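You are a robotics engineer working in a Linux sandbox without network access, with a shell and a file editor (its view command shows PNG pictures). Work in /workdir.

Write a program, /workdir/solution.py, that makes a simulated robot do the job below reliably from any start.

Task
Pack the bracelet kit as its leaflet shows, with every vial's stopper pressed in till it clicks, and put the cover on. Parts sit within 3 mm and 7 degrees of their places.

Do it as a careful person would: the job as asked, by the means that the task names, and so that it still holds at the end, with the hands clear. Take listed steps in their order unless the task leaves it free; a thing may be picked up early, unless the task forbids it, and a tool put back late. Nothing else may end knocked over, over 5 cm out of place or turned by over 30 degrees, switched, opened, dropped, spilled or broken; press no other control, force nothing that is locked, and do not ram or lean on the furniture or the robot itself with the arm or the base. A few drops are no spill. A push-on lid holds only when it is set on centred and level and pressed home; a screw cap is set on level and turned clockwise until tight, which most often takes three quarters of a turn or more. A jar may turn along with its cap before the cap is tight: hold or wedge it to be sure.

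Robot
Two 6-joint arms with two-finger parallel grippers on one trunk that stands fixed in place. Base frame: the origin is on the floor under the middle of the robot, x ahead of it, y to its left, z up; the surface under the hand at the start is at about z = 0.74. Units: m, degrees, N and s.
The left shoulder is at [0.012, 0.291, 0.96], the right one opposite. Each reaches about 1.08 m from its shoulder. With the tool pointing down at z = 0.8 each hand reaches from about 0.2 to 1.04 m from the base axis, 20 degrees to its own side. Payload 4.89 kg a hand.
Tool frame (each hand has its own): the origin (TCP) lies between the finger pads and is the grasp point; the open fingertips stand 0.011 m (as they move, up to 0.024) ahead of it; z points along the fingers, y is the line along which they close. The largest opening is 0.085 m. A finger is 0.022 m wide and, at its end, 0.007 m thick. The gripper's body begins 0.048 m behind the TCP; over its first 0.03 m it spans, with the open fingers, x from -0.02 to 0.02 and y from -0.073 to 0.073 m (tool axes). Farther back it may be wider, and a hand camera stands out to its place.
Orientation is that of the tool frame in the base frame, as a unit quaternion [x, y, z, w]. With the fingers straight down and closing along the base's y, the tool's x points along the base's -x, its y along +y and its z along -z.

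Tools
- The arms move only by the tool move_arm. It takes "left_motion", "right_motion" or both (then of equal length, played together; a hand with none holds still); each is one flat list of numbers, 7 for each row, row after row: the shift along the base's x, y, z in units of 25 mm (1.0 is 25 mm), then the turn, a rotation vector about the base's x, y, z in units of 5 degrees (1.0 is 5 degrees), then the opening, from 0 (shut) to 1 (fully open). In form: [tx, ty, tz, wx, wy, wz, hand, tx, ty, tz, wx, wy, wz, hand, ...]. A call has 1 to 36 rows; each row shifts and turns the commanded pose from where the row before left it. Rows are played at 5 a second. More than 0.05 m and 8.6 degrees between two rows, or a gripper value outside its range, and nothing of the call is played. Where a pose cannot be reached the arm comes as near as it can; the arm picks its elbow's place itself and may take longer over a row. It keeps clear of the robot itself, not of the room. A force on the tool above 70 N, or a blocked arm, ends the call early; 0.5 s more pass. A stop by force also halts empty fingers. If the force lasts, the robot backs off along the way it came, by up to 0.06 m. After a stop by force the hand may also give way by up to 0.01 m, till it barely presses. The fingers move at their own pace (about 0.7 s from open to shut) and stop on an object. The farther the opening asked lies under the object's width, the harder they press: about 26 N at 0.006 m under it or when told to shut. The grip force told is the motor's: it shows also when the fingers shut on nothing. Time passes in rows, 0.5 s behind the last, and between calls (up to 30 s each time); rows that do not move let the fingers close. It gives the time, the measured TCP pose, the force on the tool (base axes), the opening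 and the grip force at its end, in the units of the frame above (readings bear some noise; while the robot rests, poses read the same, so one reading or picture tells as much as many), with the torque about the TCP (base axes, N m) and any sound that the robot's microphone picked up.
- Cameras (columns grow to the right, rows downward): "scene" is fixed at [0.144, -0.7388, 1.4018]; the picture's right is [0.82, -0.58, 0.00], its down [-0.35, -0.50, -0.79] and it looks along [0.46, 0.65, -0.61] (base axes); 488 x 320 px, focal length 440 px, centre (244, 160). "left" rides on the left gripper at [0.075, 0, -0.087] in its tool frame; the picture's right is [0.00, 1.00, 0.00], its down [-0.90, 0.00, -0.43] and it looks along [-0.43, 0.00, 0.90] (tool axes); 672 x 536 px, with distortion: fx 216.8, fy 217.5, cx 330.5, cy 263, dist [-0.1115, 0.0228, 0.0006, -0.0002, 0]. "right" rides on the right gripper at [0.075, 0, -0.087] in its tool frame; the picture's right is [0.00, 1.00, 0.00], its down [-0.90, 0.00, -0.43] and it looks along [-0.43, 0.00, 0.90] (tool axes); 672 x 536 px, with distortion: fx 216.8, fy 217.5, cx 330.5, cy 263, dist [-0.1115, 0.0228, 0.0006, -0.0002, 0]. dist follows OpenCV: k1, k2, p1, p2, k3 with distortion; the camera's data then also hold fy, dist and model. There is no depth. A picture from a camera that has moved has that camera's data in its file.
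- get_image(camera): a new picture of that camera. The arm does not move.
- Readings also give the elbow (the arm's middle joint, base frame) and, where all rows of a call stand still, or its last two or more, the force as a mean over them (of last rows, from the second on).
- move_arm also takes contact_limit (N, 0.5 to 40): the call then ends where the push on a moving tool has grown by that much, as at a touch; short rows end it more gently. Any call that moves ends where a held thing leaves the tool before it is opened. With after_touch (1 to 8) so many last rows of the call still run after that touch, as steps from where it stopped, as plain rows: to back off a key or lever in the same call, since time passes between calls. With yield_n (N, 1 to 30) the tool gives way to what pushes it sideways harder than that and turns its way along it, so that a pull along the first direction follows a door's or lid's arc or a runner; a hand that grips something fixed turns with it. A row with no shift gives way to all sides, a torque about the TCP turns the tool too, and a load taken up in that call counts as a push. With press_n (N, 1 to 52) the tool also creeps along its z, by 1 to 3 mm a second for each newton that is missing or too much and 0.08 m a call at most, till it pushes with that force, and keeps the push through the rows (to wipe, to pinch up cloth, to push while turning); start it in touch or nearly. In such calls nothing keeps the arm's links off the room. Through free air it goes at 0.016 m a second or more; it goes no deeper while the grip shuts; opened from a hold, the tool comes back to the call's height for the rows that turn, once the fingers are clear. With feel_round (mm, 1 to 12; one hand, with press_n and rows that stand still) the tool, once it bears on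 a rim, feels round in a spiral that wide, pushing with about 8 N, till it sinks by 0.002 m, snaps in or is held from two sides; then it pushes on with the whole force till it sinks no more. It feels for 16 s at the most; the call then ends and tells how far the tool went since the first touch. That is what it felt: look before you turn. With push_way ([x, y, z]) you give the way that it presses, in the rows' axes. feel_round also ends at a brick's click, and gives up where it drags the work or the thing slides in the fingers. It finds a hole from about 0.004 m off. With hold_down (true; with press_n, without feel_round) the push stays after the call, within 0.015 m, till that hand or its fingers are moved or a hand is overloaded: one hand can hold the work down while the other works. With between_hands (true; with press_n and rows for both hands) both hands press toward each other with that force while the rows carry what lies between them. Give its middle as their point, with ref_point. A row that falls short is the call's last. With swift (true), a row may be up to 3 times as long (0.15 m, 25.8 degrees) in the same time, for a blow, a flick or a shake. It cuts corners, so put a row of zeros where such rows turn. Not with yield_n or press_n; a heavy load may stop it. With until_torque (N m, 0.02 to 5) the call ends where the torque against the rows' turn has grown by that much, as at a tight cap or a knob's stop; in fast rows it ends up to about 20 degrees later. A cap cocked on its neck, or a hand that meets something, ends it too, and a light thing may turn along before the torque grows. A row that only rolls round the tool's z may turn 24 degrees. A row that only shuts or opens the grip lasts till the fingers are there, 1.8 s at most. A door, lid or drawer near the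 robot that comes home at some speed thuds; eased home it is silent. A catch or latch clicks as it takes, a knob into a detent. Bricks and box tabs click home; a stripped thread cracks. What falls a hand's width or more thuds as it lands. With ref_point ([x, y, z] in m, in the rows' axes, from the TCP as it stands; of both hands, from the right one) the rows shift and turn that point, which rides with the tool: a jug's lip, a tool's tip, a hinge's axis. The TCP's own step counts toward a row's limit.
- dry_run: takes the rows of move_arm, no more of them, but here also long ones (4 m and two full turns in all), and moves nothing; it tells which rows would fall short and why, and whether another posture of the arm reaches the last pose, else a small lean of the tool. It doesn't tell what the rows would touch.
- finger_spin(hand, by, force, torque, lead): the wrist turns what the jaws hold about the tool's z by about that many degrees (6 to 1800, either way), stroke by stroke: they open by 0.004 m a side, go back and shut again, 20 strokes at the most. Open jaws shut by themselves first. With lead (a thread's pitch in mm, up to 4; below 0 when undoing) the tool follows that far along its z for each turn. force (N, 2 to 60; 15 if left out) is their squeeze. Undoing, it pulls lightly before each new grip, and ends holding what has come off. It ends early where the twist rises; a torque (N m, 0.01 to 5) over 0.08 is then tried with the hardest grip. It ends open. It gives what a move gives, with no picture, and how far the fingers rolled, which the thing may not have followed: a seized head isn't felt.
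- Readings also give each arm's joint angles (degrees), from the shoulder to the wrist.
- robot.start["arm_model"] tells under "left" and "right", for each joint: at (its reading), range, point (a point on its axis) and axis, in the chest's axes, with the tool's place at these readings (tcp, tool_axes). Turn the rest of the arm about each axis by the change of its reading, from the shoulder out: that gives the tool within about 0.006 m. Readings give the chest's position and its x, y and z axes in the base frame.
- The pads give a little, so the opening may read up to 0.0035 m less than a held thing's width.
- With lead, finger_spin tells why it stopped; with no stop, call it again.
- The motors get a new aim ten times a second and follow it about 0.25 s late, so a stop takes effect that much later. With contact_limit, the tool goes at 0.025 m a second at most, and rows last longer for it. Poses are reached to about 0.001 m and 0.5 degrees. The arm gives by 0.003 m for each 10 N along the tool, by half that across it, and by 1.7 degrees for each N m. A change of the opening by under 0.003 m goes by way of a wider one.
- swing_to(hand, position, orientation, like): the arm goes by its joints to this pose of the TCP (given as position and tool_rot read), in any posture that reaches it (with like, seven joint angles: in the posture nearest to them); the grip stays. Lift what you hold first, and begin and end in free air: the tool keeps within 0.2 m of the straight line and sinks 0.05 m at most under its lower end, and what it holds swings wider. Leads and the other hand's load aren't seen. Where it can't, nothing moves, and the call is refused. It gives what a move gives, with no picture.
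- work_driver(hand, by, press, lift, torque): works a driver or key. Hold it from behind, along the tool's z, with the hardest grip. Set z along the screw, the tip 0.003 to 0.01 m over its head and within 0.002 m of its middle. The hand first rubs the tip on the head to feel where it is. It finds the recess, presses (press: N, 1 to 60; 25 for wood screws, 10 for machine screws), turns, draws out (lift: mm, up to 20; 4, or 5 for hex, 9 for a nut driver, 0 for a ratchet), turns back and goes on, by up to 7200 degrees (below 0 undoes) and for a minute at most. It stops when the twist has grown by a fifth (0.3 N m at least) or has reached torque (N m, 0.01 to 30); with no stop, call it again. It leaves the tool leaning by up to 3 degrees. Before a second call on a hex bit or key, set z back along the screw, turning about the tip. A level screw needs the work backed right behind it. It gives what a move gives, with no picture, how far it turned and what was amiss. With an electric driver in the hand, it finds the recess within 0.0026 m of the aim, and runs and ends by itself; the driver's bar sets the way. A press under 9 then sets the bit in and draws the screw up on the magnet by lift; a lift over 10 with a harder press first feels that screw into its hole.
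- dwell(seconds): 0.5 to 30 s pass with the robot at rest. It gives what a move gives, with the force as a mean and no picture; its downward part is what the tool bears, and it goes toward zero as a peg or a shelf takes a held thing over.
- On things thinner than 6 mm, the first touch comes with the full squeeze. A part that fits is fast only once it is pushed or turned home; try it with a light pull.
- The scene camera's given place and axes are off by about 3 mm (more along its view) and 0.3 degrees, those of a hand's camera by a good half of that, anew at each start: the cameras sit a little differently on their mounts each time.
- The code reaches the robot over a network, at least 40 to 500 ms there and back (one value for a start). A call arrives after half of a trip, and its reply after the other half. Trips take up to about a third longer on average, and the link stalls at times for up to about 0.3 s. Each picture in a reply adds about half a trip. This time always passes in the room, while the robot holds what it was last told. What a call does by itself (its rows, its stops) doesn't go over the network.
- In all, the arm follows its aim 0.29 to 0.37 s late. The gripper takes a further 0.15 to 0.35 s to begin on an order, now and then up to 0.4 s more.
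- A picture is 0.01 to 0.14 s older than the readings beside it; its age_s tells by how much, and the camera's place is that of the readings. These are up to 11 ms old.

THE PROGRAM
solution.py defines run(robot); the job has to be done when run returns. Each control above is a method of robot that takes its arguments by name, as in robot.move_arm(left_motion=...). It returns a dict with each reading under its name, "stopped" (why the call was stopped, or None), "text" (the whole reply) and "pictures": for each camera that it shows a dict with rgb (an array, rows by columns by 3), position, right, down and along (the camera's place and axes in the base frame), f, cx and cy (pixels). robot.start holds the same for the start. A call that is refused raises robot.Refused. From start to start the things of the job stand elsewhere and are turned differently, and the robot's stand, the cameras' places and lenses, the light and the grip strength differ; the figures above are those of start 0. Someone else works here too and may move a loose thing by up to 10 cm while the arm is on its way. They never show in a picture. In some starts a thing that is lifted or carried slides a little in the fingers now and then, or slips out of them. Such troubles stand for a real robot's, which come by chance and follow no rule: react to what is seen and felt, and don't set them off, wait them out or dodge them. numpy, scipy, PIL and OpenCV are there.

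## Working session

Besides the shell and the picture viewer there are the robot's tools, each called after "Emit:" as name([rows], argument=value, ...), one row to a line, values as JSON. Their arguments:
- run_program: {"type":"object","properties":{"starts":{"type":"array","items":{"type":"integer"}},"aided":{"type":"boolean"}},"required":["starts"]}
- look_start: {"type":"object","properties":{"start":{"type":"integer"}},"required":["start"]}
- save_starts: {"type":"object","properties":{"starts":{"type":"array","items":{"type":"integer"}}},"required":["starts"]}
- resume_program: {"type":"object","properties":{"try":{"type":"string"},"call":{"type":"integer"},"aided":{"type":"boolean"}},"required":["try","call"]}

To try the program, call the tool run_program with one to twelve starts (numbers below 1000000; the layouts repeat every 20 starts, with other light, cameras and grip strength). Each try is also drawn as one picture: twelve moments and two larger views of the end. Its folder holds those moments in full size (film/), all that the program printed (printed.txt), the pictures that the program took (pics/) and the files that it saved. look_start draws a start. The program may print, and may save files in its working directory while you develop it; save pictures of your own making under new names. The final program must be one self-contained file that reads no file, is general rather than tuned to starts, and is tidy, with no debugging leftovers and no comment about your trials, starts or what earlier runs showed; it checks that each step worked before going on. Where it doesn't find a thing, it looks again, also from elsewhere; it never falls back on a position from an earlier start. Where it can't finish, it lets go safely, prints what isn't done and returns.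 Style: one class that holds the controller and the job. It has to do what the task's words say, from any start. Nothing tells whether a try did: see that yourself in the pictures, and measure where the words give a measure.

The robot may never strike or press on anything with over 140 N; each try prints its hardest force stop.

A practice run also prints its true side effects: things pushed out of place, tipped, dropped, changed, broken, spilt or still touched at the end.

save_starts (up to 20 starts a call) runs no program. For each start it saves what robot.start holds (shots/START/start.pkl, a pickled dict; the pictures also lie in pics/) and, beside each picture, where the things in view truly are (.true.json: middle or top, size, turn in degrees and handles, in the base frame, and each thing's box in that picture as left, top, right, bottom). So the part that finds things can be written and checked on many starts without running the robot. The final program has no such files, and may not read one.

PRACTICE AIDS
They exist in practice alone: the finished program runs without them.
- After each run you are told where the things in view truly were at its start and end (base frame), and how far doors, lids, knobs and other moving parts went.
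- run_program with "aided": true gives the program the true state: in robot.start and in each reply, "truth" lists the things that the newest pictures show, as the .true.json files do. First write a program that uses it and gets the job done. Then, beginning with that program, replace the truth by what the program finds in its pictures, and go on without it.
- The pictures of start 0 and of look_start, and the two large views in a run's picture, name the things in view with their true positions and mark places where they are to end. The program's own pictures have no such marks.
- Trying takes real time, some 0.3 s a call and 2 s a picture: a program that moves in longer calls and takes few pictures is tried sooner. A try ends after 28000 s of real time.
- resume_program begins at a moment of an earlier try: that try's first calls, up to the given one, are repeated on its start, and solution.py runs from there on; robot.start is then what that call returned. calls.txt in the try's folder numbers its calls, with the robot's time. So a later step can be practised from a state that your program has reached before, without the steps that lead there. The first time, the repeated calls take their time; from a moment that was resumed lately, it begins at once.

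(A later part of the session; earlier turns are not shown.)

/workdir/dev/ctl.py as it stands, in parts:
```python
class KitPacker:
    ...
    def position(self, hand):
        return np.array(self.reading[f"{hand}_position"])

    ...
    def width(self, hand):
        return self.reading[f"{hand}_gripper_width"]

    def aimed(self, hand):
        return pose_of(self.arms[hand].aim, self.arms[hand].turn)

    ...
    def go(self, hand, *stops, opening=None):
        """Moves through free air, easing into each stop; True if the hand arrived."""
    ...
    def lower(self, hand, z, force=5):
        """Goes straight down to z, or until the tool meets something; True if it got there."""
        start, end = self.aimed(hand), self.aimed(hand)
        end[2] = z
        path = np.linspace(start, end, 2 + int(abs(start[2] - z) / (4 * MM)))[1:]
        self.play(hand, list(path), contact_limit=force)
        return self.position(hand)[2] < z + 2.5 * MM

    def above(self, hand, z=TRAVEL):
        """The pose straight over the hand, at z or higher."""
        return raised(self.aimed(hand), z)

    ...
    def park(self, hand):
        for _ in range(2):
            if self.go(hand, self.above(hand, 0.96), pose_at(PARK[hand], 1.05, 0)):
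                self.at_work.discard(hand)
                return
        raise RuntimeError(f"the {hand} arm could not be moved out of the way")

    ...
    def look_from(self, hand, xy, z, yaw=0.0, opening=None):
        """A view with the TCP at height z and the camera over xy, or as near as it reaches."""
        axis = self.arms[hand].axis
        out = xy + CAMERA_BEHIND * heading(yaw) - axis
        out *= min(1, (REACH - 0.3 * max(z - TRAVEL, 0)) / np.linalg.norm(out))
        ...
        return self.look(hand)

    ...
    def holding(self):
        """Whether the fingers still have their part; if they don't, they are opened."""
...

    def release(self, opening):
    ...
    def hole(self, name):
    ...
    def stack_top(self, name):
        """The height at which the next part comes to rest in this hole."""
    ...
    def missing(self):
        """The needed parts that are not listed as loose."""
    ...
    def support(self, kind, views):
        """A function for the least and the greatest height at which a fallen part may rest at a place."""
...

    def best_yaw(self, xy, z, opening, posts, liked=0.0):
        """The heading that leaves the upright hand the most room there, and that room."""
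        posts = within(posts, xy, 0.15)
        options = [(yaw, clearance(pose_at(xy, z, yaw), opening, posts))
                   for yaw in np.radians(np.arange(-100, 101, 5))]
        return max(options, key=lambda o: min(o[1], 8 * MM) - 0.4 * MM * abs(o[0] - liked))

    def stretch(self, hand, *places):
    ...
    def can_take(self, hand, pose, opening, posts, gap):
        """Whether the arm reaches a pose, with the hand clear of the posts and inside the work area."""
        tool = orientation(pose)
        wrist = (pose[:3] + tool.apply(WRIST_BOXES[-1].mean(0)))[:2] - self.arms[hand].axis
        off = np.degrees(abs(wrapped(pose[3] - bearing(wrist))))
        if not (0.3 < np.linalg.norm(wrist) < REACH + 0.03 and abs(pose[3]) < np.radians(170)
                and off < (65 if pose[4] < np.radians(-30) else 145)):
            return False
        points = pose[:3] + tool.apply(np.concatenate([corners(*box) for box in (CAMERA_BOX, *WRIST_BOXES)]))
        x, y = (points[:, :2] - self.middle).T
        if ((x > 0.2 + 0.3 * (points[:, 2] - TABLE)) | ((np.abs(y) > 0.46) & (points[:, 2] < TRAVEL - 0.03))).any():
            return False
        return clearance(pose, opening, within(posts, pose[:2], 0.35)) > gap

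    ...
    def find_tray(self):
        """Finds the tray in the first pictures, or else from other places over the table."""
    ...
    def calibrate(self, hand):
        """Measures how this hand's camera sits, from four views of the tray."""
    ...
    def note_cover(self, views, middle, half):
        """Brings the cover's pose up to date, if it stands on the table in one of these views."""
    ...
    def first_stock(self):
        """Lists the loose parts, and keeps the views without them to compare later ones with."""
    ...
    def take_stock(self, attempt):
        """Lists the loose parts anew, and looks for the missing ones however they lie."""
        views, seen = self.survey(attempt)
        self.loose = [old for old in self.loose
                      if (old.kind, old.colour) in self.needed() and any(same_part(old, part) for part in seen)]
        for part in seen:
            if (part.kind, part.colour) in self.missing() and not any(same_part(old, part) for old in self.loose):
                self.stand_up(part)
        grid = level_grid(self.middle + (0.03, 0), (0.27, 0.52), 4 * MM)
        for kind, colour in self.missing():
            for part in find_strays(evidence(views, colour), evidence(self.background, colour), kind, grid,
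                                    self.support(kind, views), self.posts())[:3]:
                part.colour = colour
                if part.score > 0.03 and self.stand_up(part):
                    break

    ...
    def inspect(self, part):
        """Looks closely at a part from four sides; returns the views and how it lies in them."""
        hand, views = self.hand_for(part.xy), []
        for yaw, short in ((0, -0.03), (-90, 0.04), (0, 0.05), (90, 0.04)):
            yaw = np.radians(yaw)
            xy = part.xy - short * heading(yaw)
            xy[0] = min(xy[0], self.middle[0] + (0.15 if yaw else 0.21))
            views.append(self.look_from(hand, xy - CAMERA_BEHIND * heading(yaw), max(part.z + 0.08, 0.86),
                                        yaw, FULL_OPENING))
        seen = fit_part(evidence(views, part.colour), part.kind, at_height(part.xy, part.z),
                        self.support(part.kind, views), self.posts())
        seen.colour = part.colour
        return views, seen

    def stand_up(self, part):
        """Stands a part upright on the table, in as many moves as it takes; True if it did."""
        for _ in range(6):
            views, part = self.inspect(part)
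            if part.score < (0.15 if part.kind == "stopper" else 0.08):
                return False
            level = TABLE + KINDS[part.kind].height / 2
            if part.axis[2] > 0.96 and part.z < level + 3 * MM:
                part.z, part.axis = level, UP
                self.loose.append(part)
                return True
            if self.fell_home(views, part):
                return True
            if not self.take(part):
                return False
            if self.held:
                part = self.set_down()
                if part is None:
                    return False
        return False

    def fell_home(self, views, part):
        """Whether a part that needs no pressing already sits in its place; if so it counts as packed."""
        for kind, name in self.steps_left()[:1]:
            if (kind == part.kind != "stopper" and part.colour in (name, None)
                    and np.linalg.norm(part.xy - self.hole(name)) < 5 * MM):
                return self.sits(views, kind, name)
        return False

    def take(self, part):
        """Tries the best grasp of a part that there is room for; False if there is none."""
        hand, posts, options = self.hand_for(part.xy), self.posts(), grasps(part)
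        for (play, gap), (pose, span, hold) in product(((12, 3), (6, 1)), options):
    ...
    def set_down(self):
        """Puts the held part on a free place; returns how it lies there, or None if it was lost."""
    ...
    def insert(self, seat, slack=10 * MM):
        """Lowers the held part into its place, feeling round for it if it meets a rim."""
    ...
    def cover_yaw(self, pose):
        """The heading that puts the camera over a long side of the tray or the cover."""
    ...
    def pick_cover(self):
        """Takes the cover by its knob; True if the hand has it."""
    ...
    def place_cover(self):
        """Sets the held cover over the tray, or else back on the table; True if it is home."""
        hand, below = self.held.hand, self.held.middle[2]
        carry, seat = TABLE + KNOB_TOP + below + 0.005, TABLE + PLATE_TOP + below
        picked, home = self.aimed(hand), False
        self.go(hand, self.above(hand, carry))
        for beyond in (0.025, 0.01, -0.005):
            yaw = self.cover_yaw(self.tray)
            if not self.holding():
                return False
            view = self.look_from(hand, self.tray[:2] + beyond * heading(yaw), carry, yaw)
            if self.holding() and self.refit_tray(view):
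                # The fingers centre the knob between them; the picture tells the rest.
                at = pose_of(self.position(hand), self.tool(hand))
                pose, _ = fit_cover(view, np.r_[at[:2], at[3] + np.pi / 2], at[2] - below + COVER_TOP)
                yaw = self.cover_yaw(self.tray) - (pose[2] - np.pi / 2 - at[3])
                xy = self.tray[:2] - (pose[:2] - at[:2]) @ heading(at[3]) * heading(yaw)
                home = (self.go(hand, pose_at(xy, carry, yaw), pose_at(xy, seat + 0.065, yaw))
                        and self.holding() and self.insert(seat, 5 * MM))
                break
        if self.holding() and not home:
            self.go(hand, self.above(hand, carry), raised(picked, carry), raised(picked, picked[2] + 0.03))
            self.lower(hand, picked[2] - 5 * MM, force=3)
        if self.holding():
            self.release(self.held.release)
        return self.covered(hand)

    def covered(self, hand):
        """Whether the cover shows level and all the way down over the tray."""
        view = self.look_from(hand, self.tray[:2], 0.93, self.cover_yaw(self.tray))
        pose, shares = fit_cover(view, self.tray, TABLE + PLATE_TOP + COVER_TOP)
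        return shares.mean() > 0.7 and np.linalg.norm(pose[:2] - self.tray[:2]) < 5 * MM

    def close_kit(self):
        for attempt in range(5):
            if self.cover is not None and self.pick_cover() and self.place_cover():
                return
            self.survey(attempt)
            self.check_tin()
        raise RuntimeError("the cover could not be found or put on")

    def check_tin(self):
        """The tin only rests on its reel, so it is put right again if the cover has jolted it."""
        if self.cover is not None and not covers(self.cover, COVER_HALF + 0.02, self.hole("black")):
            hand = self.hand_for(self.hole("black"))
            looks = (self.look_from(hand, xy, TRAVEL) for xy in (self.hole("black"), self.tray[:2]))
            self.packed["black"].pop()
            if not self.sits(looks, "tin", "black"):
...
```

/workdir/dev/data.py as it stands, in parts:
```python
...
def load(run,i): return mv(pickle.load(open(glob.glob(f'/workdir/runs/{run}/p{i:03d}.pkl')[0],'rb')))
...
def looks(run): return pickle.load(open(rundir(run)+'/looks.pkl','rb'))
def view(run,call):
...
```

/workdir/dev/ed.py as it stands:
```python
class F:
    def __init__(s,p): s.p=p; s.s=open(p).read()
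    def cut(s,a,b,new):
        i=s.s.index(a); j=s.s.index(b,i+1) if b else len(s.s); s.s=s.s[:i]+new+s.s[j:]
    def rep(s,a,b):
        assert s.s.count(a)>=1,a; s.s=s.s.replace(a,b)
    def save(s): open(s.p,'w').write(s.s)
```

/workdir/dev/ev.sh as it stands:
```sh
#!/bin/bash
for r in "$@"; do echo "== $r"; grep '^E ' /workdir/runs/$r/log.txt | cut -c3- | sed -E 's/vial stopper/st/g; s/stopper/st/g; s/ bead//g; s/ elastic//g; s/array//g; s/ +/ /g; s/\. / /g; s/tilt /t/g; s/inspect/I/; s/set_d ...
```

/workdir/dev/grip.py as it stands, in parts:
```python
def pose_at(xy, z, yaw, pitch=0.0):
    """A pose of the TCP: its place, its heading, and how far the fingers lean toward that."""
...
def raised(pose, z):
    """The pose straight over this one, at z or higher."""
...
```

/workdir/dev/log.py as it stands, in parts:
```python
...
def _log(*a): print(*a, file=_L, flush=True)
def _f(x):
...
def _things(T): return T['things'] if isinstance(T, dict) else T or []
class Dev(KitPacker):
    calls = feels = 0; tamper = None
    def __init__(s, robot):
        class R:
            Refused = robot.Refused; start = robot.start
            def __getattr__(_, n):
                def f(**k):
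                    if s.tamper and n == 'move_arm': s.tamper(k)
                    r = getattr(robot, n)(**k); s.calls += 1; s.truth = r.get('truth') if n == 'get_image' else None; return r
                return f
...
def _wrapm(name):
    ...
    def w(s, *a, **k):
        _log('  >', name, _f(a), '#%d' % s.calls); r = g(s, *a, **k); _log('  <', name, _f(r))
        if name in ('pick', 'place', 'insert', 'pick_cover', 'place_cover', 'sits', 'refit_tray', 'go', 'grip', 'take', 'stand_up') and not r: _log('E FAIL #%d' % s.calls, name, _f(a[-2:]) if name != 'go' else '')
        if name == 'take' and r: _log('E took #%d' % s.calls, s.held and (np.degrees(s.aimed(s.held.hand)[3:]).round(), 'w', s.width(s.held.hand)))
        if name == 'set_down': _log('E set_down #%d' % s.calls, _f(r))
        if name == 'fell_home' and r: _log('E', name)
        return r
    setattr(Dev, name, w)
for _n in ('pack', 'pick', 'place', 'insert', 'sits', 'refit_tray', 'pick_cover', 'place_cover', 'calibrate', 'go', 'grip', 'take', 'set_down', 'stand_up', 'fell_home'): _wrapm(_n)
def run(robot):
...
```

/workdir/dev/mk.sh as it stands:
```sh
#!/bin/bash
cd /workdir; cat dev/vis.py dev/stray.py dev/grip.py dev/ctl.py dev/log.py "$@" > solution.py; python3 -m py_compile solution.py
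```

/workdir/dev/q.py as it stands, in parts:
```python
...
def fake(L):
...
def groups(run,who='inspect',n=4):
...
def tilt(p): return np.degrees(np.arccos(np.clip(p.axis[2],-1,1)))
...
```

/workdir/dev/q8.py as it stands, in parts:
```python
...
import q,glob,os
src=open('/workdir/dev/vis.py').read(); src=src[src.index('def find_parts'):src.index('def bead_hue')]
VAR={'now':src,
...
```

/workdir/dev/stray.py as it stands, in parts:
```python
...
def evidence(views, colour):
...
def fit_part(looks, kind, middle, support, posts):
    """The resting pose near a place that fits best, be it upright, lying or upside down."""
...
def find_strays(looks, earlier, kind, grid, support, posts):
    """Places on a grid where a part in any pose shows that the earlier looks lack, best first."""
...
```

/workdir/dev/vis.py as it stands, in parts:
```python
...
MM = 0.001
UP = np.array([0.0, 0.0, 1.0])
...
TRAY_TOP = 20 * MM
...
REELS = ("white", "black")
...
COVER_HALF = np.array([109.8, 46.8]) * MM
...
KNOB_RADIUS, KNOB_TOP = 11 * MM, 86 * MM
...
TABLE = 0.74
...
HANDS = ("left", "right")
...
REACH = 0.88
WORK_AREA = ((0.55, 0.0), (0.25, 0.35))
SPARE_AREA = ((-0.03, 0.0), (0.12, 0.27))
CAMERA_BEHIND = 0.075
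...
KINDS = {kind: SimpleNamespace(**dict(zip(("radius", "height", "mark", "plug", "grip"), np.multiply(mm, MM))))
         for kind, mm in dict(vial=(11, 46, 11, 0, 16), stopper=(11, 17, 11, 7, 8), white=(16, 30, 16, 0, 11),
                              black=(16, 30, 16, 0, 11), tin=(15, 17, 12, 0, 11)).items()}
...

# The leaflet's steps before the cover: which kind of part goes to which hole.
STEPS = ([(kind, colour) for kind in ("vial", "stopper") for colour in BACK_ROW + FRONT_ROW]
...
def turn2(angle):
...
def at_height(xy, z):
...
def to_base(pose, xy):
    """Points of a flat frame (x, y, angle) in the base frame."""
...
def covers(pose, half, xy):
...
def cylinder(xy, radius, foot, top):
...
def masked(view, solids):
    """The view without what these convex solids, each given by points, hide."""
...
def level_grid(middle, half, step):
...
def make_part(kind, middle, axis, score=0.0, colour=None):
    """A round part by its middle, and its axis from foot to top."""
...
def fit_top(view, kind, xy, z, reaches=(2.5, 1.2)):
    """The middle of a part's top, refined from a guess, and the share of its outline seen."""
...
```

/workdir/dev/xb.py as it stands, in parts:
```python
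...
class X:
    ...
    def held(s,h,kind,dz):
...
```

```bash
cd /workdir/dev && cat > q12.py <<'E'
from q import *
for run,who,n,sel in (('021_start17','survey',8,(2,4)),('021_start17','inspect',4,(2,3)),('021_start15','survey',8,(2,3)),('021_start15','inspect',4,(1,2)),('019_start11','survey',8,(2,5)),('019_start8','survey',8,(4,6))):
    GG=groups(run,who,n)
    for k in sel:
        G=GG[k]; S=fake([l for l in looks(run) if l['call']>G[-1]['call']][0]); V=[view(run,g['call']) for g in G]; out='%s %s #%d '%(run[9:],who[:3],G[-1]['call'])
        for name,kinds in S.packed.items():
            if kinds and kinds[-1]!='vial':
                xy=S.hole(name); W=sorted(V,key=lambda v:np.linalg.norm(v.origin[:2]-xy))[:4]
                out+=' %s:'%kinds[-1][0]+'/'.join('%d'%(fit_top(v,kinds[-1],xy,S.stack_top(name))[1]*99) for v in W)
        print(out)
E
python3 q12.py
```

```text
17 sur #347  s:96/90/80/90 s:96/92/80/74 s:96/94/78/82 s:92/88/94/88 b:96/45/63/61 s:99/88/94/88 s:96/92/94/92 s:88/96/84/99 s:82/99/92/92 w:53/90/68/90
17 sur #643  s:92/90/86/55 s:88/88/68/78 s:96/86/53/0 s:90/88/72/68 b:47/63/55/59 s:84/88/61/90 s:96/88/92/92 s:99/78/94/80 s:94/99/88/84 w:76/59/80/76
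17 ins #371  s:99/28/0/0 s:94/0/22/0 s:76/47/47/86 s:35/80/49/37 b:59/37/76/51 s:80/76/0/0 s:61/84/0/16 s:70/57/41/61 s:28/82/57/20 w:49/86/82/76
17 ins #388  s:94/0/0/0 s:92/0/0/35 s:70/66/28/92 s:22/80/41/49 b:57/41/68/49 s:78/70/0/0 s:57/57/0/63 s:66/53/53/49 s:49/84/41/45 w:41/72/80/66
15 sur #306  s:80/99/90/90 s:96/90/86/94 s:94/96/80/90 s:96/78/72/70 s:78/90/61/99 s:80/86/96/55 s:68/99/84/51
15 sur #360  s:86/78/49/88 s:94/86/51/78 s:78/78/39/0 s:78/82/66/88 s:90/45/90/78 s:96/82/88/86 s:96/88/63/51
15 ins #318  s:76/94/63/82 s:82/86/70/70 s:96/86/99/82 s:88/86/80/86 s:88/96/53/78 s:99/68/92/80 s:99/92/84/84
15 ins #330  s:82/94/70/59 s:94/57/82/74 s:92/96/78/76 s:78/84/0/74 s:88/82/59/22 s:86/61/70/76 s:90/88/45/80
11 sur #319  s:99/80/92/92 s:96/80/90/84 s:90/92/82/84 s:94/92/76/78 s:80/99/80/94 s:88/96/80/96 s:74/80/99/96
11 sur #525  s:99/76/96/88 s:94/86/88/86 s:96/96/90/88 s:90/88/68/78 b:84/53/72/68 s:82/99/78/92 s:88/96/88/96 s:88/86/99/94 w:49/74/61/78
8 sur #498  s:57/99/72/63 s:86/99/80/99 s:82/76/99/96 s:99/78/82/99 s:99/90/88/90 s:96/80/92/76 s:96/92/88/80
8 sur #622  s:61/99/84/82 s:78/99/82/96 s:78/72/94/96 s:84/99/70/99 s:99/86/92/92 s:99/90/61/82 s:16/16/0/12 s:96/84/84/92 w:18/61/76/70
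```

```bash
cd /workdir && cat dev/data.py dev/loop.py; head -5 runs/021_start17/calls.txt; sed -n '328,331p' runs/021_start17/calls.txt | cut -c1-150; python3 - <<'E'
import sys; sys.path.insert(0,'dev')
from ed import F
f=F('dev/ctl.py')
f.rep("x > 0.2 + 0.3 * (points[:, 2] - TABLE)","x > WORK_HALF[0] + LEAFLET_LEAN * (points[:, 2] - TABLE)")
f.rep('''    def best_yaw(self''','''    def clues(self, views, colour):
        """The evidence in the views, less the paint of packed parts that show with nothing on them."""
        bare = []
        for name, kinds in self.packed.items():
            if kinds and kinds[-1] != "vial":
                kind, xy, top = kinds[-1], self.hole(name), self.stack_top(name)
                shares = sorted(fit_top(view, kind, xy, top)[1] for view in views)
                if shares[-2] > (0.55 if kind in REELS else 0.75):
                    bare.append(cylinder(xy, KINDS[kind].radius, max(top - 0.02, TABLE + TRAY_TOP), top))
        looks = evidence(views, colour)
        for view, paints, _ in looks:
            paints[1:4] *= masked(view, bare).free | ~view.free.astype(bool)
        return looks

    def best_yaw(self''')
f.rep("find_strays(evidence(views, colour), evidence","find_strays(self.clues(views, colour), evidence")
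f.rep("seen = fit_part(evidence(views, part.colour), part.kind,","seen = fit_part(self.clues(views, part.colour), part.kind,")
f.cut('    def stand_up(self','    def fell_home','''    def stand_up(self, part):
        """Stands a part upright on the table, in as many moves as it takes; True if it did."""
        misses = 0
        for _ in range(8):
            views, part = self.inspect(part)
            if part.score < (0.15 if part.kind == "stopper" else 0.08):
                break
            level = TABLE + KINDS[part.kind].height / 2
            if part.axis[2] > 0.96 and part.z < level + 3 * MM:
                part.z, part.axis = level, UP
                self.loose.append(part)
                return True
            if self.fell_home(views, part):
                return True
            if not (self.take(part) or self.make_room(part)):
                break
            misses += not self.held
            if self.held:
                part = self.set_down()
            if part is None or misses == 3:
                break
        return False

    def make_room(self, part):
        """Moves the cover away if a part lies close beside it; True if it tried to."""
        if self.cover is None or [covers(self.cover, COVER_HALF + gap, part.xy) for gap in (0, 0.05)] != [0, 1]:
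            return False
        if self.pick_cover():
            self.set_cover_down([(*part.xy, 0.06, part.z)])
        return True

''')
f.rep('''        picked, home = self.aimed(hand), False
''','''        home = False
''')
f.rep('''        if self.holding() and not home:
            self.go(hand, self.above(hand, carry), raised(picked, carry), raised(picked, picked[2] + 0.03))
            self.lower(hand, picked[2] - 5 * MM, force=3)
        if self.holding():
            self.release(self.held.release)
        return self.covered(hand)
''','''        if self.holding() and not home:
            self.set_cover_down()
            return False
        if self.held:
            self.release(self.held.release)
        return self.covered(hand)

    def set_cover_down(self, keep_clear=()):
        """Puts the held cover on the table where it has room, and notes where it then stands."""
        hand, below, self.cover = self.held.hand, self.held.middle[2], None
        posts = np.array([*self.posts(), *keep_clear])

        def merit(place):
            outside = np.maximum(np.abs((posts[:, :2] - place[:2]) @ turn2(place[2])) - COVER_HALF, 0)
            room = (np.linalg.norm(outside, axis=1) - posts[:, 2]).min()
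            return min(room, 0.025) - 0.03 * np.linalg.norm(place[:2] - self.position(hand)[:2])

        place = max((np.r_[xy, angle] for angle, half in ((np.pi / 2, COVER_HALF[::-1]), (0, COVER_HALF))
                     for xy in level_grid(self.middle, WORK_HALF - half, 0.01).reshape(-1, 2)
                     if self.stretch(hand, xy) < REACH), key=merit)
        carry, yaw = TABLE + KNOB_TOP + below + 0.005, self.cover_yaw(place)
        if self.go(hand, self.above(hand, carry), pose_at(place, carry, yaw), pose_at(place, carry - 0.03, yaw)):
            self.lower(hand, TABLE + below - 5 * MM, force=3)
        if self.holding():
            self.release(self.held.release)
        self.note_cover([self.look_from(hand, place[:2], 0.96, yaw)], self.middle, (0.3, 0.4))
''')
f.save()
f=F('dev/vis.py')
f.rep("SPARE_AREA =","WORK_HALF, LEAFLET_LEAN = np.array([0.2, 0.27]), 0.55\nSPARE_AREA =")
f.save()
E
```

```text
import sys; sys.path.insert(0,'/workdir/dev')
from vis import *
import pickle,glob,time,json
np.set_printoptions(precision=3,suppress=True,linewidth=170)
def mv(p):
    h=p['cam']; s=p['state']
    v=make_view(p,np.array(s[h+'_position']),Rotation.from_quat(s[h+'_tool_rot']),s[h+'_gripper_width']); v.truth=p.get('truth'); return v
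def load(run,i): return mv(pickle.load(open(glob.glob(f'/workdir/runs/{run}/p{i:03d}.pkl')[0],'rb')))
def startviews(s):
    d=pickle.load(open(f'/workdir/shots/{s}/start.pkl','rb'))
    return [mv({**d['pictures'][h],'cam':h,'state':d}) for h in('left','right')]
def truth(s): return json.load(open(f'/workdir/shots/{s}/pics/000_scene.true.json'))['things']
def rundir(run): return f'/workdir/runs/{run}'
def looks(run): return pickle.load(open(rundir(run)+'/looks.pkl','rb'))
def view(run,call):
    L=[l for l in looks(run) if l['call']==call][0]; h=L['hand']; f=picfile(run,call)[:-4]
    p=json.load(open(f+'.json')); p['rgb']=cv2.imread(f+'.png')[:,:,::-1]; s=L['state']
    v=remounted(make_view(p,np.array(s[h+'_position']),Rotation.from_quat(s[h+'_tool_rot']),s[h+'_gripper_width']),L['mount']); v.gain=L['gain']; v.L=L
    v.tcp=np.array(s[h+'_position']); v.tool=Rotation.from_quat(s[h+'_tool_rot']); return v

def picfile(run,call):
    C=[l['call'] for l in looks(run) if l['call']]
    F=sorted([f for f in glob.glob(rundir(run)+'/pics/*.png') if '/000_' not in f],key=lambda f:int(f.split('/')[-1].split('_')[0]))
    return F[int(np.argmin(np.abs(np.array(C)-call)))]
# practice harness: drops small parts again and again, and stands them up
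def _run(s):
    rng = np.random.default_rng(int(s.robot.start['pictures']['left']['rgb'].sum()))
    s.find_tray()
    for h in HANDS: s.calibrate(h)
    s.first_stock()
    for kind in KINDS_LOOP:
        T = [t for L in _P[-8:] + _P[10:18] for t in _things(L['truth'])]
        pool = [p for p in s.loose if p.kind == kind and any(np.linalg.norm(p.xy - t['centre'][:2]) < .005 for t in T)]
        if not pool: continue
        part = pool[-1]; hand = s.hand_for(part.xy); ok = s.pick(hand, part); s.loose = [p for p in s.loose if p is not part]
        if not ok: s.take_stock(0); continue
        xy = s.middle + rng.uniform((-0.1, -0.22), (0.06, 0.22))
        if s.stretch(hand, xy) > 0.68: xy = (xy + part.xy) / 2
        s.travel(hand, pose_at(xy, 0.9, 0)); s.go(hand, pose_at(xy, 0.87, rng.uniform(-0.7, 0.7), -rng.uniform(0.2, 1.1) * (xy[0] < s.middle[0] + .05)))
        s.release(0.06); s.go(hand, pose_at(xy, 0.92, 0)); s.robot.dwell(seconds=2); s.look_from(hand, xy, 1.0, 0, FULL_OPENING)
        new = [t for t in _things(_P[-1]['truth']) if t['name'].split()[-1] in ('stopper', 'reel', 'tin') and 'bottle' not in t['name'] and t['name'].count(kind)
               and all(np.linalg.norm(p.xy - t['centre'][:2]) > .005 for p in s.loose)]
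        _log('E DROPPED', kind, [(_f(np.array(t['centre'])), t['tilt']) for t in new])
        if not (new and s.stand_up(make_part(kind, np.array(new[0]['centre']) + rng.normal(0, .002, 3), UP))): s.take_stock(0)
Dev.run = _run
KINDS_LOOP = ['stopper'] * 4 + ['tin', 'white'] + ['stopper'] * 3 + ['tin', 'black']
1 9.5 s move_arm
2 14.0 s move_arm
3 14.0 s get_image
4 18.6 s move_arm
5 18.6 s get_image
328 706.7 s get_image
329 708.2 s move_arm
330 712.5 s move_arm
331 713.7 s move_arm
```

```bash
cd /workdir && sed -i 's/ | ~view.free.astype(bool)//' dev/ctl.py && cat > dev/resume.py <<'E'
# practice harness: restores the controller's state of an earlier try (FROM = (run, call) is set by the caller)
import sys; sys.path.insert(0, '/workdir/dev'); import data as _d
_init = Dev.__init__
def _resume(s, robot):
    LL = _d.looks(FROM[0]); L = [l for l in LL if l['call'] > FROM[1]][0]
    if 'arm_model' not in robot.start: robot.start['arm_model'] = pickle.load(open('/workdir/shots/%d/start.pkl' % (int(FROM[0][9:]) % 20), 'rb'))['arm_model']
    _init(s, robot); s.tray, s.cover, s.middle, s.loose, s.packed = L['tray'], L['cover'], L['middle'], list(L['loose']), {k: list(v) for k, v in L['packed'].items()}
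    for h in HANDS:
        l = [l for l in LL if l['hand'] == h][-1]; s.arms[h].mount, s.arms[h].gain, s.arms[h].doubt = l['mount'], l['gain'], 20.0; s.arms[h].opening = s.width(h)
    s.held = L['held']
    if s.held: s.arms[s.held.hand].opening = 0.0
    G = [l for l in LL if l['who'] == 'survey'][:8]; P0 = [l for l in LL if l['call'] > G[-1]['call']][0]['loose']
    s.background = [masked(_d.view(FROM[0], g['call']), [cylinder(p.xy, KINDS[p.kind].radius + .002, TABLE, TABLE + KINDS[p.kind].height) for p in P0]) for g in G]
    s.find_tray = s.first_stock = lambda: None; s.calibrate = lambda h: None
Dev.__init__ = _resume
E
echo "FROM=('021_start17',329)" > dev/from.py; dev/mk.sh dev/from.py dev/resume.py
cd dev; cat > q13.py <<'E'
from q import *
for run,call,kind in (('021_start17',347,'tin'),('021_start17',499,'tin'),('021_start17',697,'tin'),('021_start15',413,'stopper'),('019_start8',622,'black'),('019_start15',518,'stopper')):
    G=[g for g in groups(run,'survey',8) if g[-1]['call']>=call][0]; G0=groups(run,'survey',8)[0]; S=fake([l for l in looks(run) if l['call']>G[-1]['call']][0])
    P0=[l for l in looks(run) if l['call']>G0[-1]['call']][0]['loose']
    V=[view(run,g['call']) for g in G]; V0=[masked(view(run,g['call']),[cylinder(p.xy,KINDS[p.kind].radius+.002,TABLE,TABLE+KINDS[p.kind].height) for p in P0]) for g in G0]
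    F=find_strays(S.clues(V,None),evidence(V0,None),kind,level_grid(S.middle+(.03,0),(0.27,0.52),.004),S.support(kind,V),S.posts())
    print(run,call,kind,' '.join('(%.0f %.0f %.0f t%.0f %.2f)'%(*p.xy*1000,p.z*1000,tilt(p),p.score) for p in F[:5]),flush=True)
for run,calls in (('021_start17',(371,388,481,511,1254)),('021_start15',(448,543,609))):
  for G in groups(run):
    if G[-1]['call'] in calls:
        L=G[-1]; S=fake(L); V=[view(run,g['call']) for g in G]; p=L['part']; r=fit_part(S.clues(V,None),p.kind,at_height(p.xy,p.z),S.support(p.kind,V),S.posts()); print(L['call'],'%.2f -> %.2f'%(L['fit'].score,r.score),r.xy,r.z)
E
python3 q13.py
```

```text
021_start17 347 tin (747 209 748 t180 0.14) (806 -300 757 t119 0.05) (399 181 755 t98 0.03) (576 199 815 t95 0.02) (837 -296 756 t137 0.02)
021_start17 499 tin (748 210 748 t180 0.15) (841 233 758 t119 0.09) (402 330 757 t106 0.07) (838 567 756 t57 0.07) (397 196 756 t91 0.04)
021_start17 697 tin (747 210 748 t178 0.13) (569 631 757 t74 0.07) (351 -198 754 t88 0.07) (802 -313 757 t113 0.06) (605 -393 756 t73 0.06)
021_start15 413 stopper (704 19 750 t74 0.06) (709 113 750 t75 0.06) (940 -190 750 t22 0.06) (709 74 750 t63 0.05) (944 -144 755 t123 0.05)
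019_start8 622 black (521 -63 817 t5 0.17) (559 -70 755 t90 0.07) (692 -77 761 t64 0.06) (688 291 757 t96 0.03) (520 -129 759 t79 0.03)
019_start15 518 stopper (616 -7 768 t0 0.47) (644 306 751 t91 0.26) (605 22 814 t165 0.05) (911 -305 750 t73 0.04) (938 -7 749 t12 0.04)
371 0.15 -> 0.01 [0.482 0.042] 0.8132321821567919
388 0.15 -> 0.02 [0.472 0.032] 0.8147002263129923
481 0.07 -> 0.02 [0.553 0.043] 0.7913214760766655
511 0.14 -> 0.01 [0.515 0.06 ] 0.8141540146821499
1254 0.10 -> 0.01 [0.492 0.098] 0.8161623641309385
448 0.12 -> 0.12 [0.609 0.091] 0.8141084904338602
543 0.09 -> 0.04 [0.695 0.068] 0.8134897170180991
609 0.11 -> 0.11 [0.917 0.586] 0.7498167534488133
```

Emit:
resume_program(try="021_start17", call=329)

```text
start 17: the program ran to its end; ended at 5939 s after 1791 calls; force stops 0; side effects: none; picture: runs/022_start17/film.png
truly, at the start (base frame, m): kit tray middle [0.541, 0.098, 0.75], turned -113.0 degrees; red bead vial middle [0.421, -0.044, 0.763], turned -179.0 degrees; orange bead vial middle [0.666, 0.354, 0.763], turned 112.0 degrees; yellow bead vial middle [0.544, -0.093, 0.763], turned -102.0 degrees; green bead vial middle [0.508, 0.284, 0.763], turned -95.0 degrees; teal bead vial middle [0.549, 0.344, 0.763], turned 107.0 degrees; blue bead vial middle [0.755, -0.099, 0.763], turned 22.0 degrees; purple bead vial middle [0.413, 0.354, 0.763], turned 31.0 degrees; pink bead vial middle [0.453, -0.175, 0.763], turned 20.0 degrees; black elastic reel middle [0.66, -0.116, 0.755], turned -107.0 degrees; white elastic reel middle [0.674, 0.303, 0.755], turned -6.0 degrees; clasp tin middle [0.743, 0.316, 0.748], turned -3.0 degrees; kit cover middle [0.716, 0.085, 0.783], turned -92.0 degrees; vial stopper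 middle [0.411, 0.198, 0.748], turned -167.0 degrees; vial stopper middle [0.728, 0.232, 0.748], turned 177.0 degrees; vial stopper middle [0.559, 0.289, 0.748], turned 21.0 degrees
truly, at the end (base frame, m): kit tray middle [0.543, 0.097, 0.75], turned -111.0 degrees; red bead vial middle [0.594, 0.169, 0.768], turned -177.0 degrees; orange bead vial middle [0.58, 0.134, 0.768], turned 144.0 degrees; yellow bead vial middle [0.566, 0.098, 0.768], turned -70.0 degrees; green bead vial middle [0.552, 0.062, 0.768], turned -63.0 degrees; teal bead vial middle [0.554, 0.184, 0.768], turned 107.0 degrees; blue bead vial middle [0.541, 0.149, 0.768], turned 49.0 degrees; purple bead vial middle [0.527, 0.113, 0.768], turned 59.0 degrees; pink bead vial middle [0.512, 0.078, 0.768], turned 46.0 degrees; black elastic reel middle [0.445, -0.143, 0.755], turned -110.0 degrees; white elastic reel middle [0.153, 0.079, 0.062], turned 120.0 degrees; clasp tin middle [0.537, 0.023, 0.753], turned 18.0 degrees; kit cover middle [0.716, 0.085, 0.783], turned -92.0 degrees; vial stopper middle [0.398, 0.176, 0.75], turned -173.0 degrees; vial stopper middle [0.728, 0.232, 0.748], turned 177.0 degrees; vial stopper middle [0.594, 0.169, 0.793], turned 23.0 degrees
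Stopped: the tin for the black hole could not be found or put in. Not done: tin (black hole), cover.
```

```bash
cd /workdir && ls runs | tail -2; W=150 dev/ev.sh $(ls runs | tail -1) | sed 's/TRUE None//' | head -40
```

```text
021_start8
022_start17
== 022_start17

FAIL #20 refit_tray view
survey #20 9 new [' white 675 305 755.0 t0/0 s0.87' ' st 423 280 748.5 t0/0 s0.76' ' st 610 -69 748.5 t0/0 s0.76' ' st 411 199 748.5 t0/0 s0.74' ' st 
I #32  tin 744 319 748.3 t0/0 s0.21 
FAIL #48 sits tinblack
I #59  tin 529 24 784.1 t6/-29 s0.05 
FAIL #59 stand_up  tin 536 23 783.5 t0/0
FAIL #59 place black
survey #77 8 new [' st 610 -69 748.5 t0/0 s0.76' ' st 423 280 748.5 t0/0 s0.75' ' black 660 -115 755.0 t0/0 s0.73' ' st 421 62 748.5 t0/0 s0.73' ' st 
FS tin  tin 673 305 749.1 t180/-0 s0.16 tin 425 280 754.7 t88/85 s0.13 tin 424 61 754.7 t94/101 s0.10 tin 661 -116 747.5 t180/0 s0.10
I #89  tin 674 305 748.3 t180/0 s0.15  | T [-0. 28] 'w' 0.0316 | D 513 282 755.0 t90/-137
I #109  tin 514 280 755.2 t96/-137 s0.17  | T [43. -0] 'w' 0.032 | D 513 282 755.0 t90/163
I #129  tin 525 277 754.5 t93/-15 s0.17  | T [-15. -0] 'w' 0.0316 | D 528 282 755.0 t90/44
I #149  tin 528 283 756.0 t90/44 s0.16  | T [-136. 28] 'w' 0.0314 | D 528 282 748.5 t0/-147
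I #171  tin 526 282 748.0 t180/180 s0.15  | T [ 0. 28] 'w' 0.0316 | D 513 282 755.0 t90/-137
I #191  tin 523 292 756.0 t90/45 s0.17  | T [-135. 28] 'w' 0.0317 | D 528 282 748.5 t0/-165
I #213  tin 521 279 749.5 t180/-0 s0.14  | T [ 0. 28] 'w' 0.0313 | D 513 282 755.0 t90/-137
I #233  tin 511 284 754.6 t90/-139 s0.17  | T [41. 28] 'w' 0.0321 | D 498 267 748.5 t0/158
FAIL #241 stand_up  tin 673 305 749.1 t180/-0 s0.16
I #253  tin 423 284 754.7 t85/-24 s0.09  | T [111. 28] 'w' 0.0221 | D 423 267 748.5 t0/149
I #274  tin 419 275 755.4 t99/156 s0.12  | T [-24. -0] 'w' 0.0211 | D 423 282 755.0 t90/-141
I #294  tin 415 281 755.0 t83/-179 s0.07 
FAIL #294 stand_up  tin 425 280 754.7 t88/85 s0.13
I #306  tin 420 66 747.5 t180/-180 s0.10  | T [ 0. 28] 'w' 0.0219 | D 408 73 755.0 t90/75
I #327  tin 409 75 755.1 t99/160 s0.08 
FAIL #327 stand_up  tin 424 61 754.7 t94/101 s0.10
survey #345 6 new [' white 499 269 755.0 t0/0 s0.89' ' st 610 -69 748.5 t0/0 s0.74' ' st 411 199 748.5 t0/0 s0.74' ' black 660 -115 755.0 t0/0 s0.72' 
FS tin  tin 498 268 748.5 t176/170 s0.14 tin 413 276 754.0 t90/-180 s0.13 tin 364 305 755.6 t102/175 s0.12 tin 757 191 820.0 t51/-3 s0.12
I #357  tin 498 268 748.1 t178/139 s0.15  | T [-41. 28] 'w' 0.0315 | D 498 267 755.0 t90/-139
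I #378  tin 498 268 754.0 t90/-139 s0.15  | T [41. 28] 'w' 0.0315 | D 483 252 748.5 t0/-156
I #398  tin 478 248 757.6 t135/70 s0.14  | T [ 70. -28] 'w' 0.0322 | D 483 252 755.0 t90/38
I #418  tin 504 265 754.0 t90/-86 s0.16  | T [49. 28] 'w' 0.0313 | D 498 252 748.5 t0/57
I #438  tin 493 250 754.0 t90/-139 s0.15  | T [41. 28] 'w' 0.0315 | D 483 238 748.5 t0/-178
I #458  tin 484 239 747.5 t180/0 s0.13  | T [ 0. 28] 'w' 0.0318 | D 483 238 755.0 t90/-143
I #478  tin 485 237 754.2 t90/37 s0.16  | T [-143. 28] 'w' 0.0314 | D 498 252 748.5 t0/-144
I #500  tin 498 253 749.5 t180/-180 s0.14  | T [ 0. 28] 'w' 0.0323 | D 498 252 755.0 t90/-141
FAIL #508 stand_up  tin 498 268 748.5 t176/170 s0.14
I #520  tin 414 280 754.7 t87/180 s0.08 
FAIL #520 stand_up  tin 413 276 754.0 t90/-180 s0.13
```

```bash
cd /workdir; ls runs/022_start17 | head; head -4 runs/022_start17/calls.txt; sed -n '160,167p;326,334p' runs/022_start17/calls.txt | cut -c1-160; head -8 runs/022_start17/log.txt | cut -c1-220; cat runs/022_start17/printed.txt | head; sed -n '160,166p' runs/021_start17/calls.txt | cut -c1-160
```

```text
calls.txt
film
film.png
log.txt
looks.pkl
pics
printed.txt
solution.py
1 9.5 s move_arm
2 14.0 s move_arm
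3 14.0 s get_image
4 18.6 s move_arm
160 341.3 s move_arm
161 341.3 s get_image
162 342.9 s move_arm
163 345.2 s move_arm
164 345.2 s get_image
165 346.7 s move_arm
166 351.2 s move_arm
167 352.4 s move_arm
326 717.3 s move_arm
327 718.4 s move_arm
328 718.5 s get_image
329 720.0 s move_arm
330 722.2 s move_arm
331 724.3 s move_arm
332 725.6 s move_arm
333 729.5 s move_arm
334 729.5 s get_image
  > pack (tin,black) #0
  < pack False
  > go (right,[ 450.7 -523.4 1028.4   -2.     8. ],[ 450. -520. 1050.    0.    0.]) #0
    #1 t722 right [ 450.3 -520.4 1050.3] err [ 0.3 -0.4  0.3] rot [-0.115  0.115 -0.115] yaw -0 pitch 0 F [0.0, 1.0, -0.7] M [0.01, -0.02, -0.05] w 0.0379  
  < go True
  > go (left,[743.1 315.7 900.    2.    2. ]) #1
    #2 t724 left [742.5 316.3 900.5] err [-0.6  0.6  0.5] rot [0.229 0.    0.   ] yaw 0 pitch 0 F [0.0, -0.3, 0.6] M [0.01, 0.0, -0.04] w 0.0419  
    #3 t726 left [743.8 315.2 900.5] err [ 0.7 -0.5  0.5] rot [-0.344 -0.    -0.001] yaw 0 pitch 0 F [0.1, 0.1, 0.8] M [0.01, -0.02, 0.01] w 0.0419  
Stopped: the tin for the black hole could not be found or put in. Not done: tin (black hole), cover.
160 342.9 s move_arm
161 343.0 s get_image
162 344.5 s move_arm
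163 346.8 s move_arm
164 346.8 s get_image
165 348.4 s move_arm
166 352.8 s move_arm
```

View /workdir/runs/022_start17/film.png

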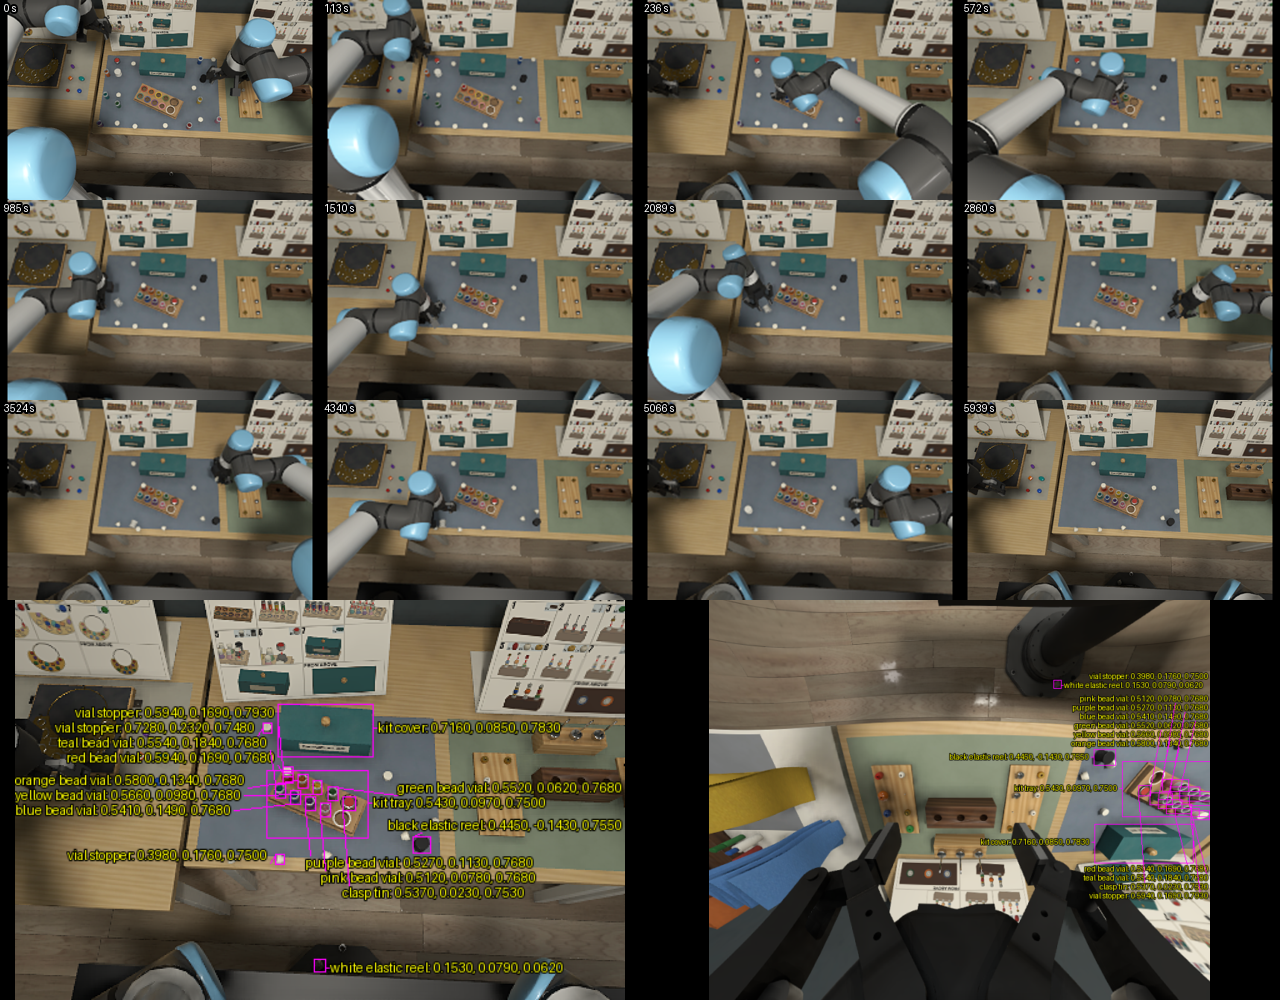

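```bash
cd /workdir; W=150 dev/ev.sh 022_start17 | sed 's/TRUE None//' | grep -v "^FS\|^survey\|FAIL.*stand_up" | tail -n +27 | grep -B1 -A1 "'w' 0.03" | cut -c1-125 | tail -42
```

```text
I #801  tin 468 -167 747.5 t180/0 s0.11  | T [ 0. 28] 'w' 0.0322 | D 468 -168 755.0 t90/-148
I #821  tin 468 -164 754.7 t90/-146 s0.11  | T [34. 28] 'w' 0.0315 | D 453 -168 748.5 t0/29
I #841  tin 453 -167 747.5 t180/-0 s0.10  | T [-0. 28] 'w' 0.032 | D 453 -168 755.0 t90/-147
I #861  tin 462 -177 755.8 t90/-147 s0.10  | T [33. 28] 'w' 0.0315 | D 453 -168 748.5 t0/-148
I #881  tin 768 -172 755.7 t75/10 s0.13  | T [10. 14] 'w' 0.0222 | D 633 -168 755.0 t90/114
--
I #1003  tin 491 -175 754.0 t90/112 s0.08 
I #1032  tin 422 204 758.0 t110/67 s0.14  | T [67. 0] 'w' 0.0302 | D 423 208 755.0 t90/30
I #1052  tin 423 200 755.5 t90/-60 s0.14  | T None
--
I #1130  tin 406 73 754.8 t84/48 s0.07 
I #1160  tin 415 212 756.0 t90/119 s0.13  | T [-61. 28] 'w' 0.0322 | D 408 222 748.5 t0/47
I #1182  tin 409 215 755.5 t90/-105 s0.12  | T [75. 28] 'w' 0.0308 | D 408 208 748.5 t0/-135
I #1202  tin 403 204 754.0 t90/-144 s0.12  | T None
I #1217  tin 414 209 756.0 t90/29 s0.15  | T [-151. 28] 'w' 0.0315 | D 423 222 748.5 t0/-169
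I #1239  tin 422 231 755.4 t90/114 s0.13  | T [-66. 28] 'w' 0.03 | D 423 252 748.5 t0/-0
I #1261  tin 428 257 754.1 t90/5 s0.17  | T [-145. 28] 'w' 0.0334 | D 438 267 748.5 t0/-165
I #1283  tin 437 265 747.5 t180/0 s0.14  | T [15. 28] 'w' 0.0316 | D 423 267 755.0 t90/-143
I #1303  tin 423 268 754.0 t90/-142 s0.14  | T None
I #1318  tin 423 268 754.7 t90/39 s0.13  | T [-141. 28] 'w' 0.0318 | D 438 282 748.5 t0/-5
I #1340  tin 436 283 747.5 t180/0 s0.14  | T [15. 28] 'w' 0.032 | D 423 282 755.0 t90/-141
I #1360  tin 427 278 754.7 t95/-140 s0.15  | T None
I #1375  tin 438 287 755.3 t90/39 s0.16  | T [-141. 28] 'w' 0.0313 | D 453 298 748.5 t0/174
I #1397  tin 453 296 750.2 t170/119 s0.14  | T [-61. 28] 'w' 0.0316 | D 453 298 755.0 t90/-167
I #1418  tin 467 300 756.0 t90/14 s0.18  | T [-136. 28] 'w' 0.0347 | D 483 312 748.5 t0/-171
I #1440  tin 485 308 747.5 t180/0 s0.12  | T [ 0. 28] 'w' 0.0321 | D 483 312 755.0 t90/76
I #1461  tin 486 312 756.0 t85/78 s0.15  | T [-102. 28] 'w' 0.0316 | D 483 328 748.5 t0/166
I #1483  tin 446 -171 747.5 t180/0 s0.10  | T [-0. 28] 'w' 0.0321 | D 438 -168 755.0 t90/-146
I #1503  tin 440 -167 755.7 t90/34 s0.11  | T [-101. 28] 'w' 0.0421 | D 438 -152 748.5 t0/-158
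I #1525  tin 441 -158 756.0 t128/-57 s0.09  | T [-57. -14] 'w' 0.0316 | D 438 -168 755.0 t90/94
I #1547  tin 439 -170 754.7 t90/94 s0.11  | T [-86. 28] 'w' 0.0312 | D 438 -152 748.5 t0/-167
I #1569  tin 439 -152 747.5 t180/0 s0.10  | T [ 0. 28] 'w' 0.0318 | D 438 -152 755.0 t90/-145
I #1589  tin 440 -154 754.8 t90/36 s0.11  | T [-99. 28] 'w' 0.0419 | D 438 -137 748.5 t0/-135
--
I #1626  tin 446 -143 747.5 t180/0 s0.10  | T None
I #1658  tin 483 327 747.5 t180/180 s0.15  | T [-0. 28] 'w' 0.0322 | D 468 328 755.0 t90/-163
I #1678  tin 470 326 755.9 t90/-163 s0.16  | T [17. 28] 'w' 0.0313 | D 453 328 748.5 t0/170
I #1698  tin 453 321 755.0 t90/-106 s0.14  | T [74. 28] 'w' 0.0309 | D 453 312 748.5 t0/169
I #1719  tin 459 309 755.1 t90/-16 s0.16  | T [-16. -0] 'w' 0.0321 | D 453 312 755.0 t90/45
I #1739  tin 451 315 755.5 t90/48 s0.15  | T [-132. 28] 'w' 0.0318 | D 468 328 748.5 t0/163
I #1761  tin 468 321 754.6 t90/-110 s0.13  | T [70. 28] 'w' 0.0314
STOP #1766 stopped in row 23 left hand: the held thing left the tool; the commanded pose is now the measured 
```

```bash
cd /workdir && python3 - <<'E'
import sys; sys.path.insert(0,'dev')
from ed import F
f=F('dev/ctl.py')
f.rep('''part.score < (0.15 if part.kind == "stopper" else 0.08)''','''part.score < LEAST_FIT[part.kind]''')
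f.save()
f=F('dev/vis.py')
f.rep('''# The leaflet's steps''','''# How well a profile must fit the pictures for the part to count as found.
LEAST_FIT = dict(vial=0.08, stopper=0.15, white=0.15, black=0.1, tin=0.11)

# The leaflet's steps''')
f.save()
f=F('dev/log.py')
f.rep("                    if s.tamper and","                    if s.calls == s.cap: s.calls += 1; raise RuntimeError('call cap')\n                    if s.tamper and")
f.rep("calls = feels = 0;","calls = feels = 0; cap = 900;")
f.rep("'stand_up', 'fell_home'): _wrapm","'stand_up', 'fell_home', 'make_room', 'set_cover_down'): _wrapm")
f.rep("        if name == 'fell_home' and r: _log('E', name)","        if name in ('fell_home', 'make_room') and r or name == 'set_cover_down': _log('E', name, '#%d' % s.calls, _f(s.cover))")
f.save()
E
cat > dev/flip.py <<'E'
# practice harness: turns a part upside down, sets the cover right beside it, and lets the controller recover it
def _run(s):
    s.cap = 560; s.find_tray()
    for h in HANDS: s.calibrate(h)
    s.first_stock()
    for kind, side in (('stopper', (1, 0)), ('tin', (0, 1))):
        T = [t for L in _P[10:18] for t in _things(L['truth'])]
        part = min([p for p in s.loose if p.kind == kind], key=lambda p: p.xy[0] - any(np.linalg.norm(p.xy - t['centre'][:2]) < .005 for t in T)); s.loose = [p for p in s.loose if p is not part]
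        for _ in range(4):
            part = s.inspect(part)[1]
            if part.axis[2] < -0.9: break
            part.axis = -part.axis
            if s.take(part) and s.held: part = s.set_down() or part
        _log('E SETUP done', _f(part))
        if kind == 'tin':
            s.loose.append(part); home = s.cover.copy()
            s.make_room(make_part(kind, at_height(to_base(s.cover, (0.13, 0)), .75), UP)); s.loose.pop()
        s.take_stock(0); _log('E missing', s.missing())
    s.park('left'); s.park('right')
Dev.run = _run
E
dev/mk.sh dev/flip.py
```

```text
(no output)
```

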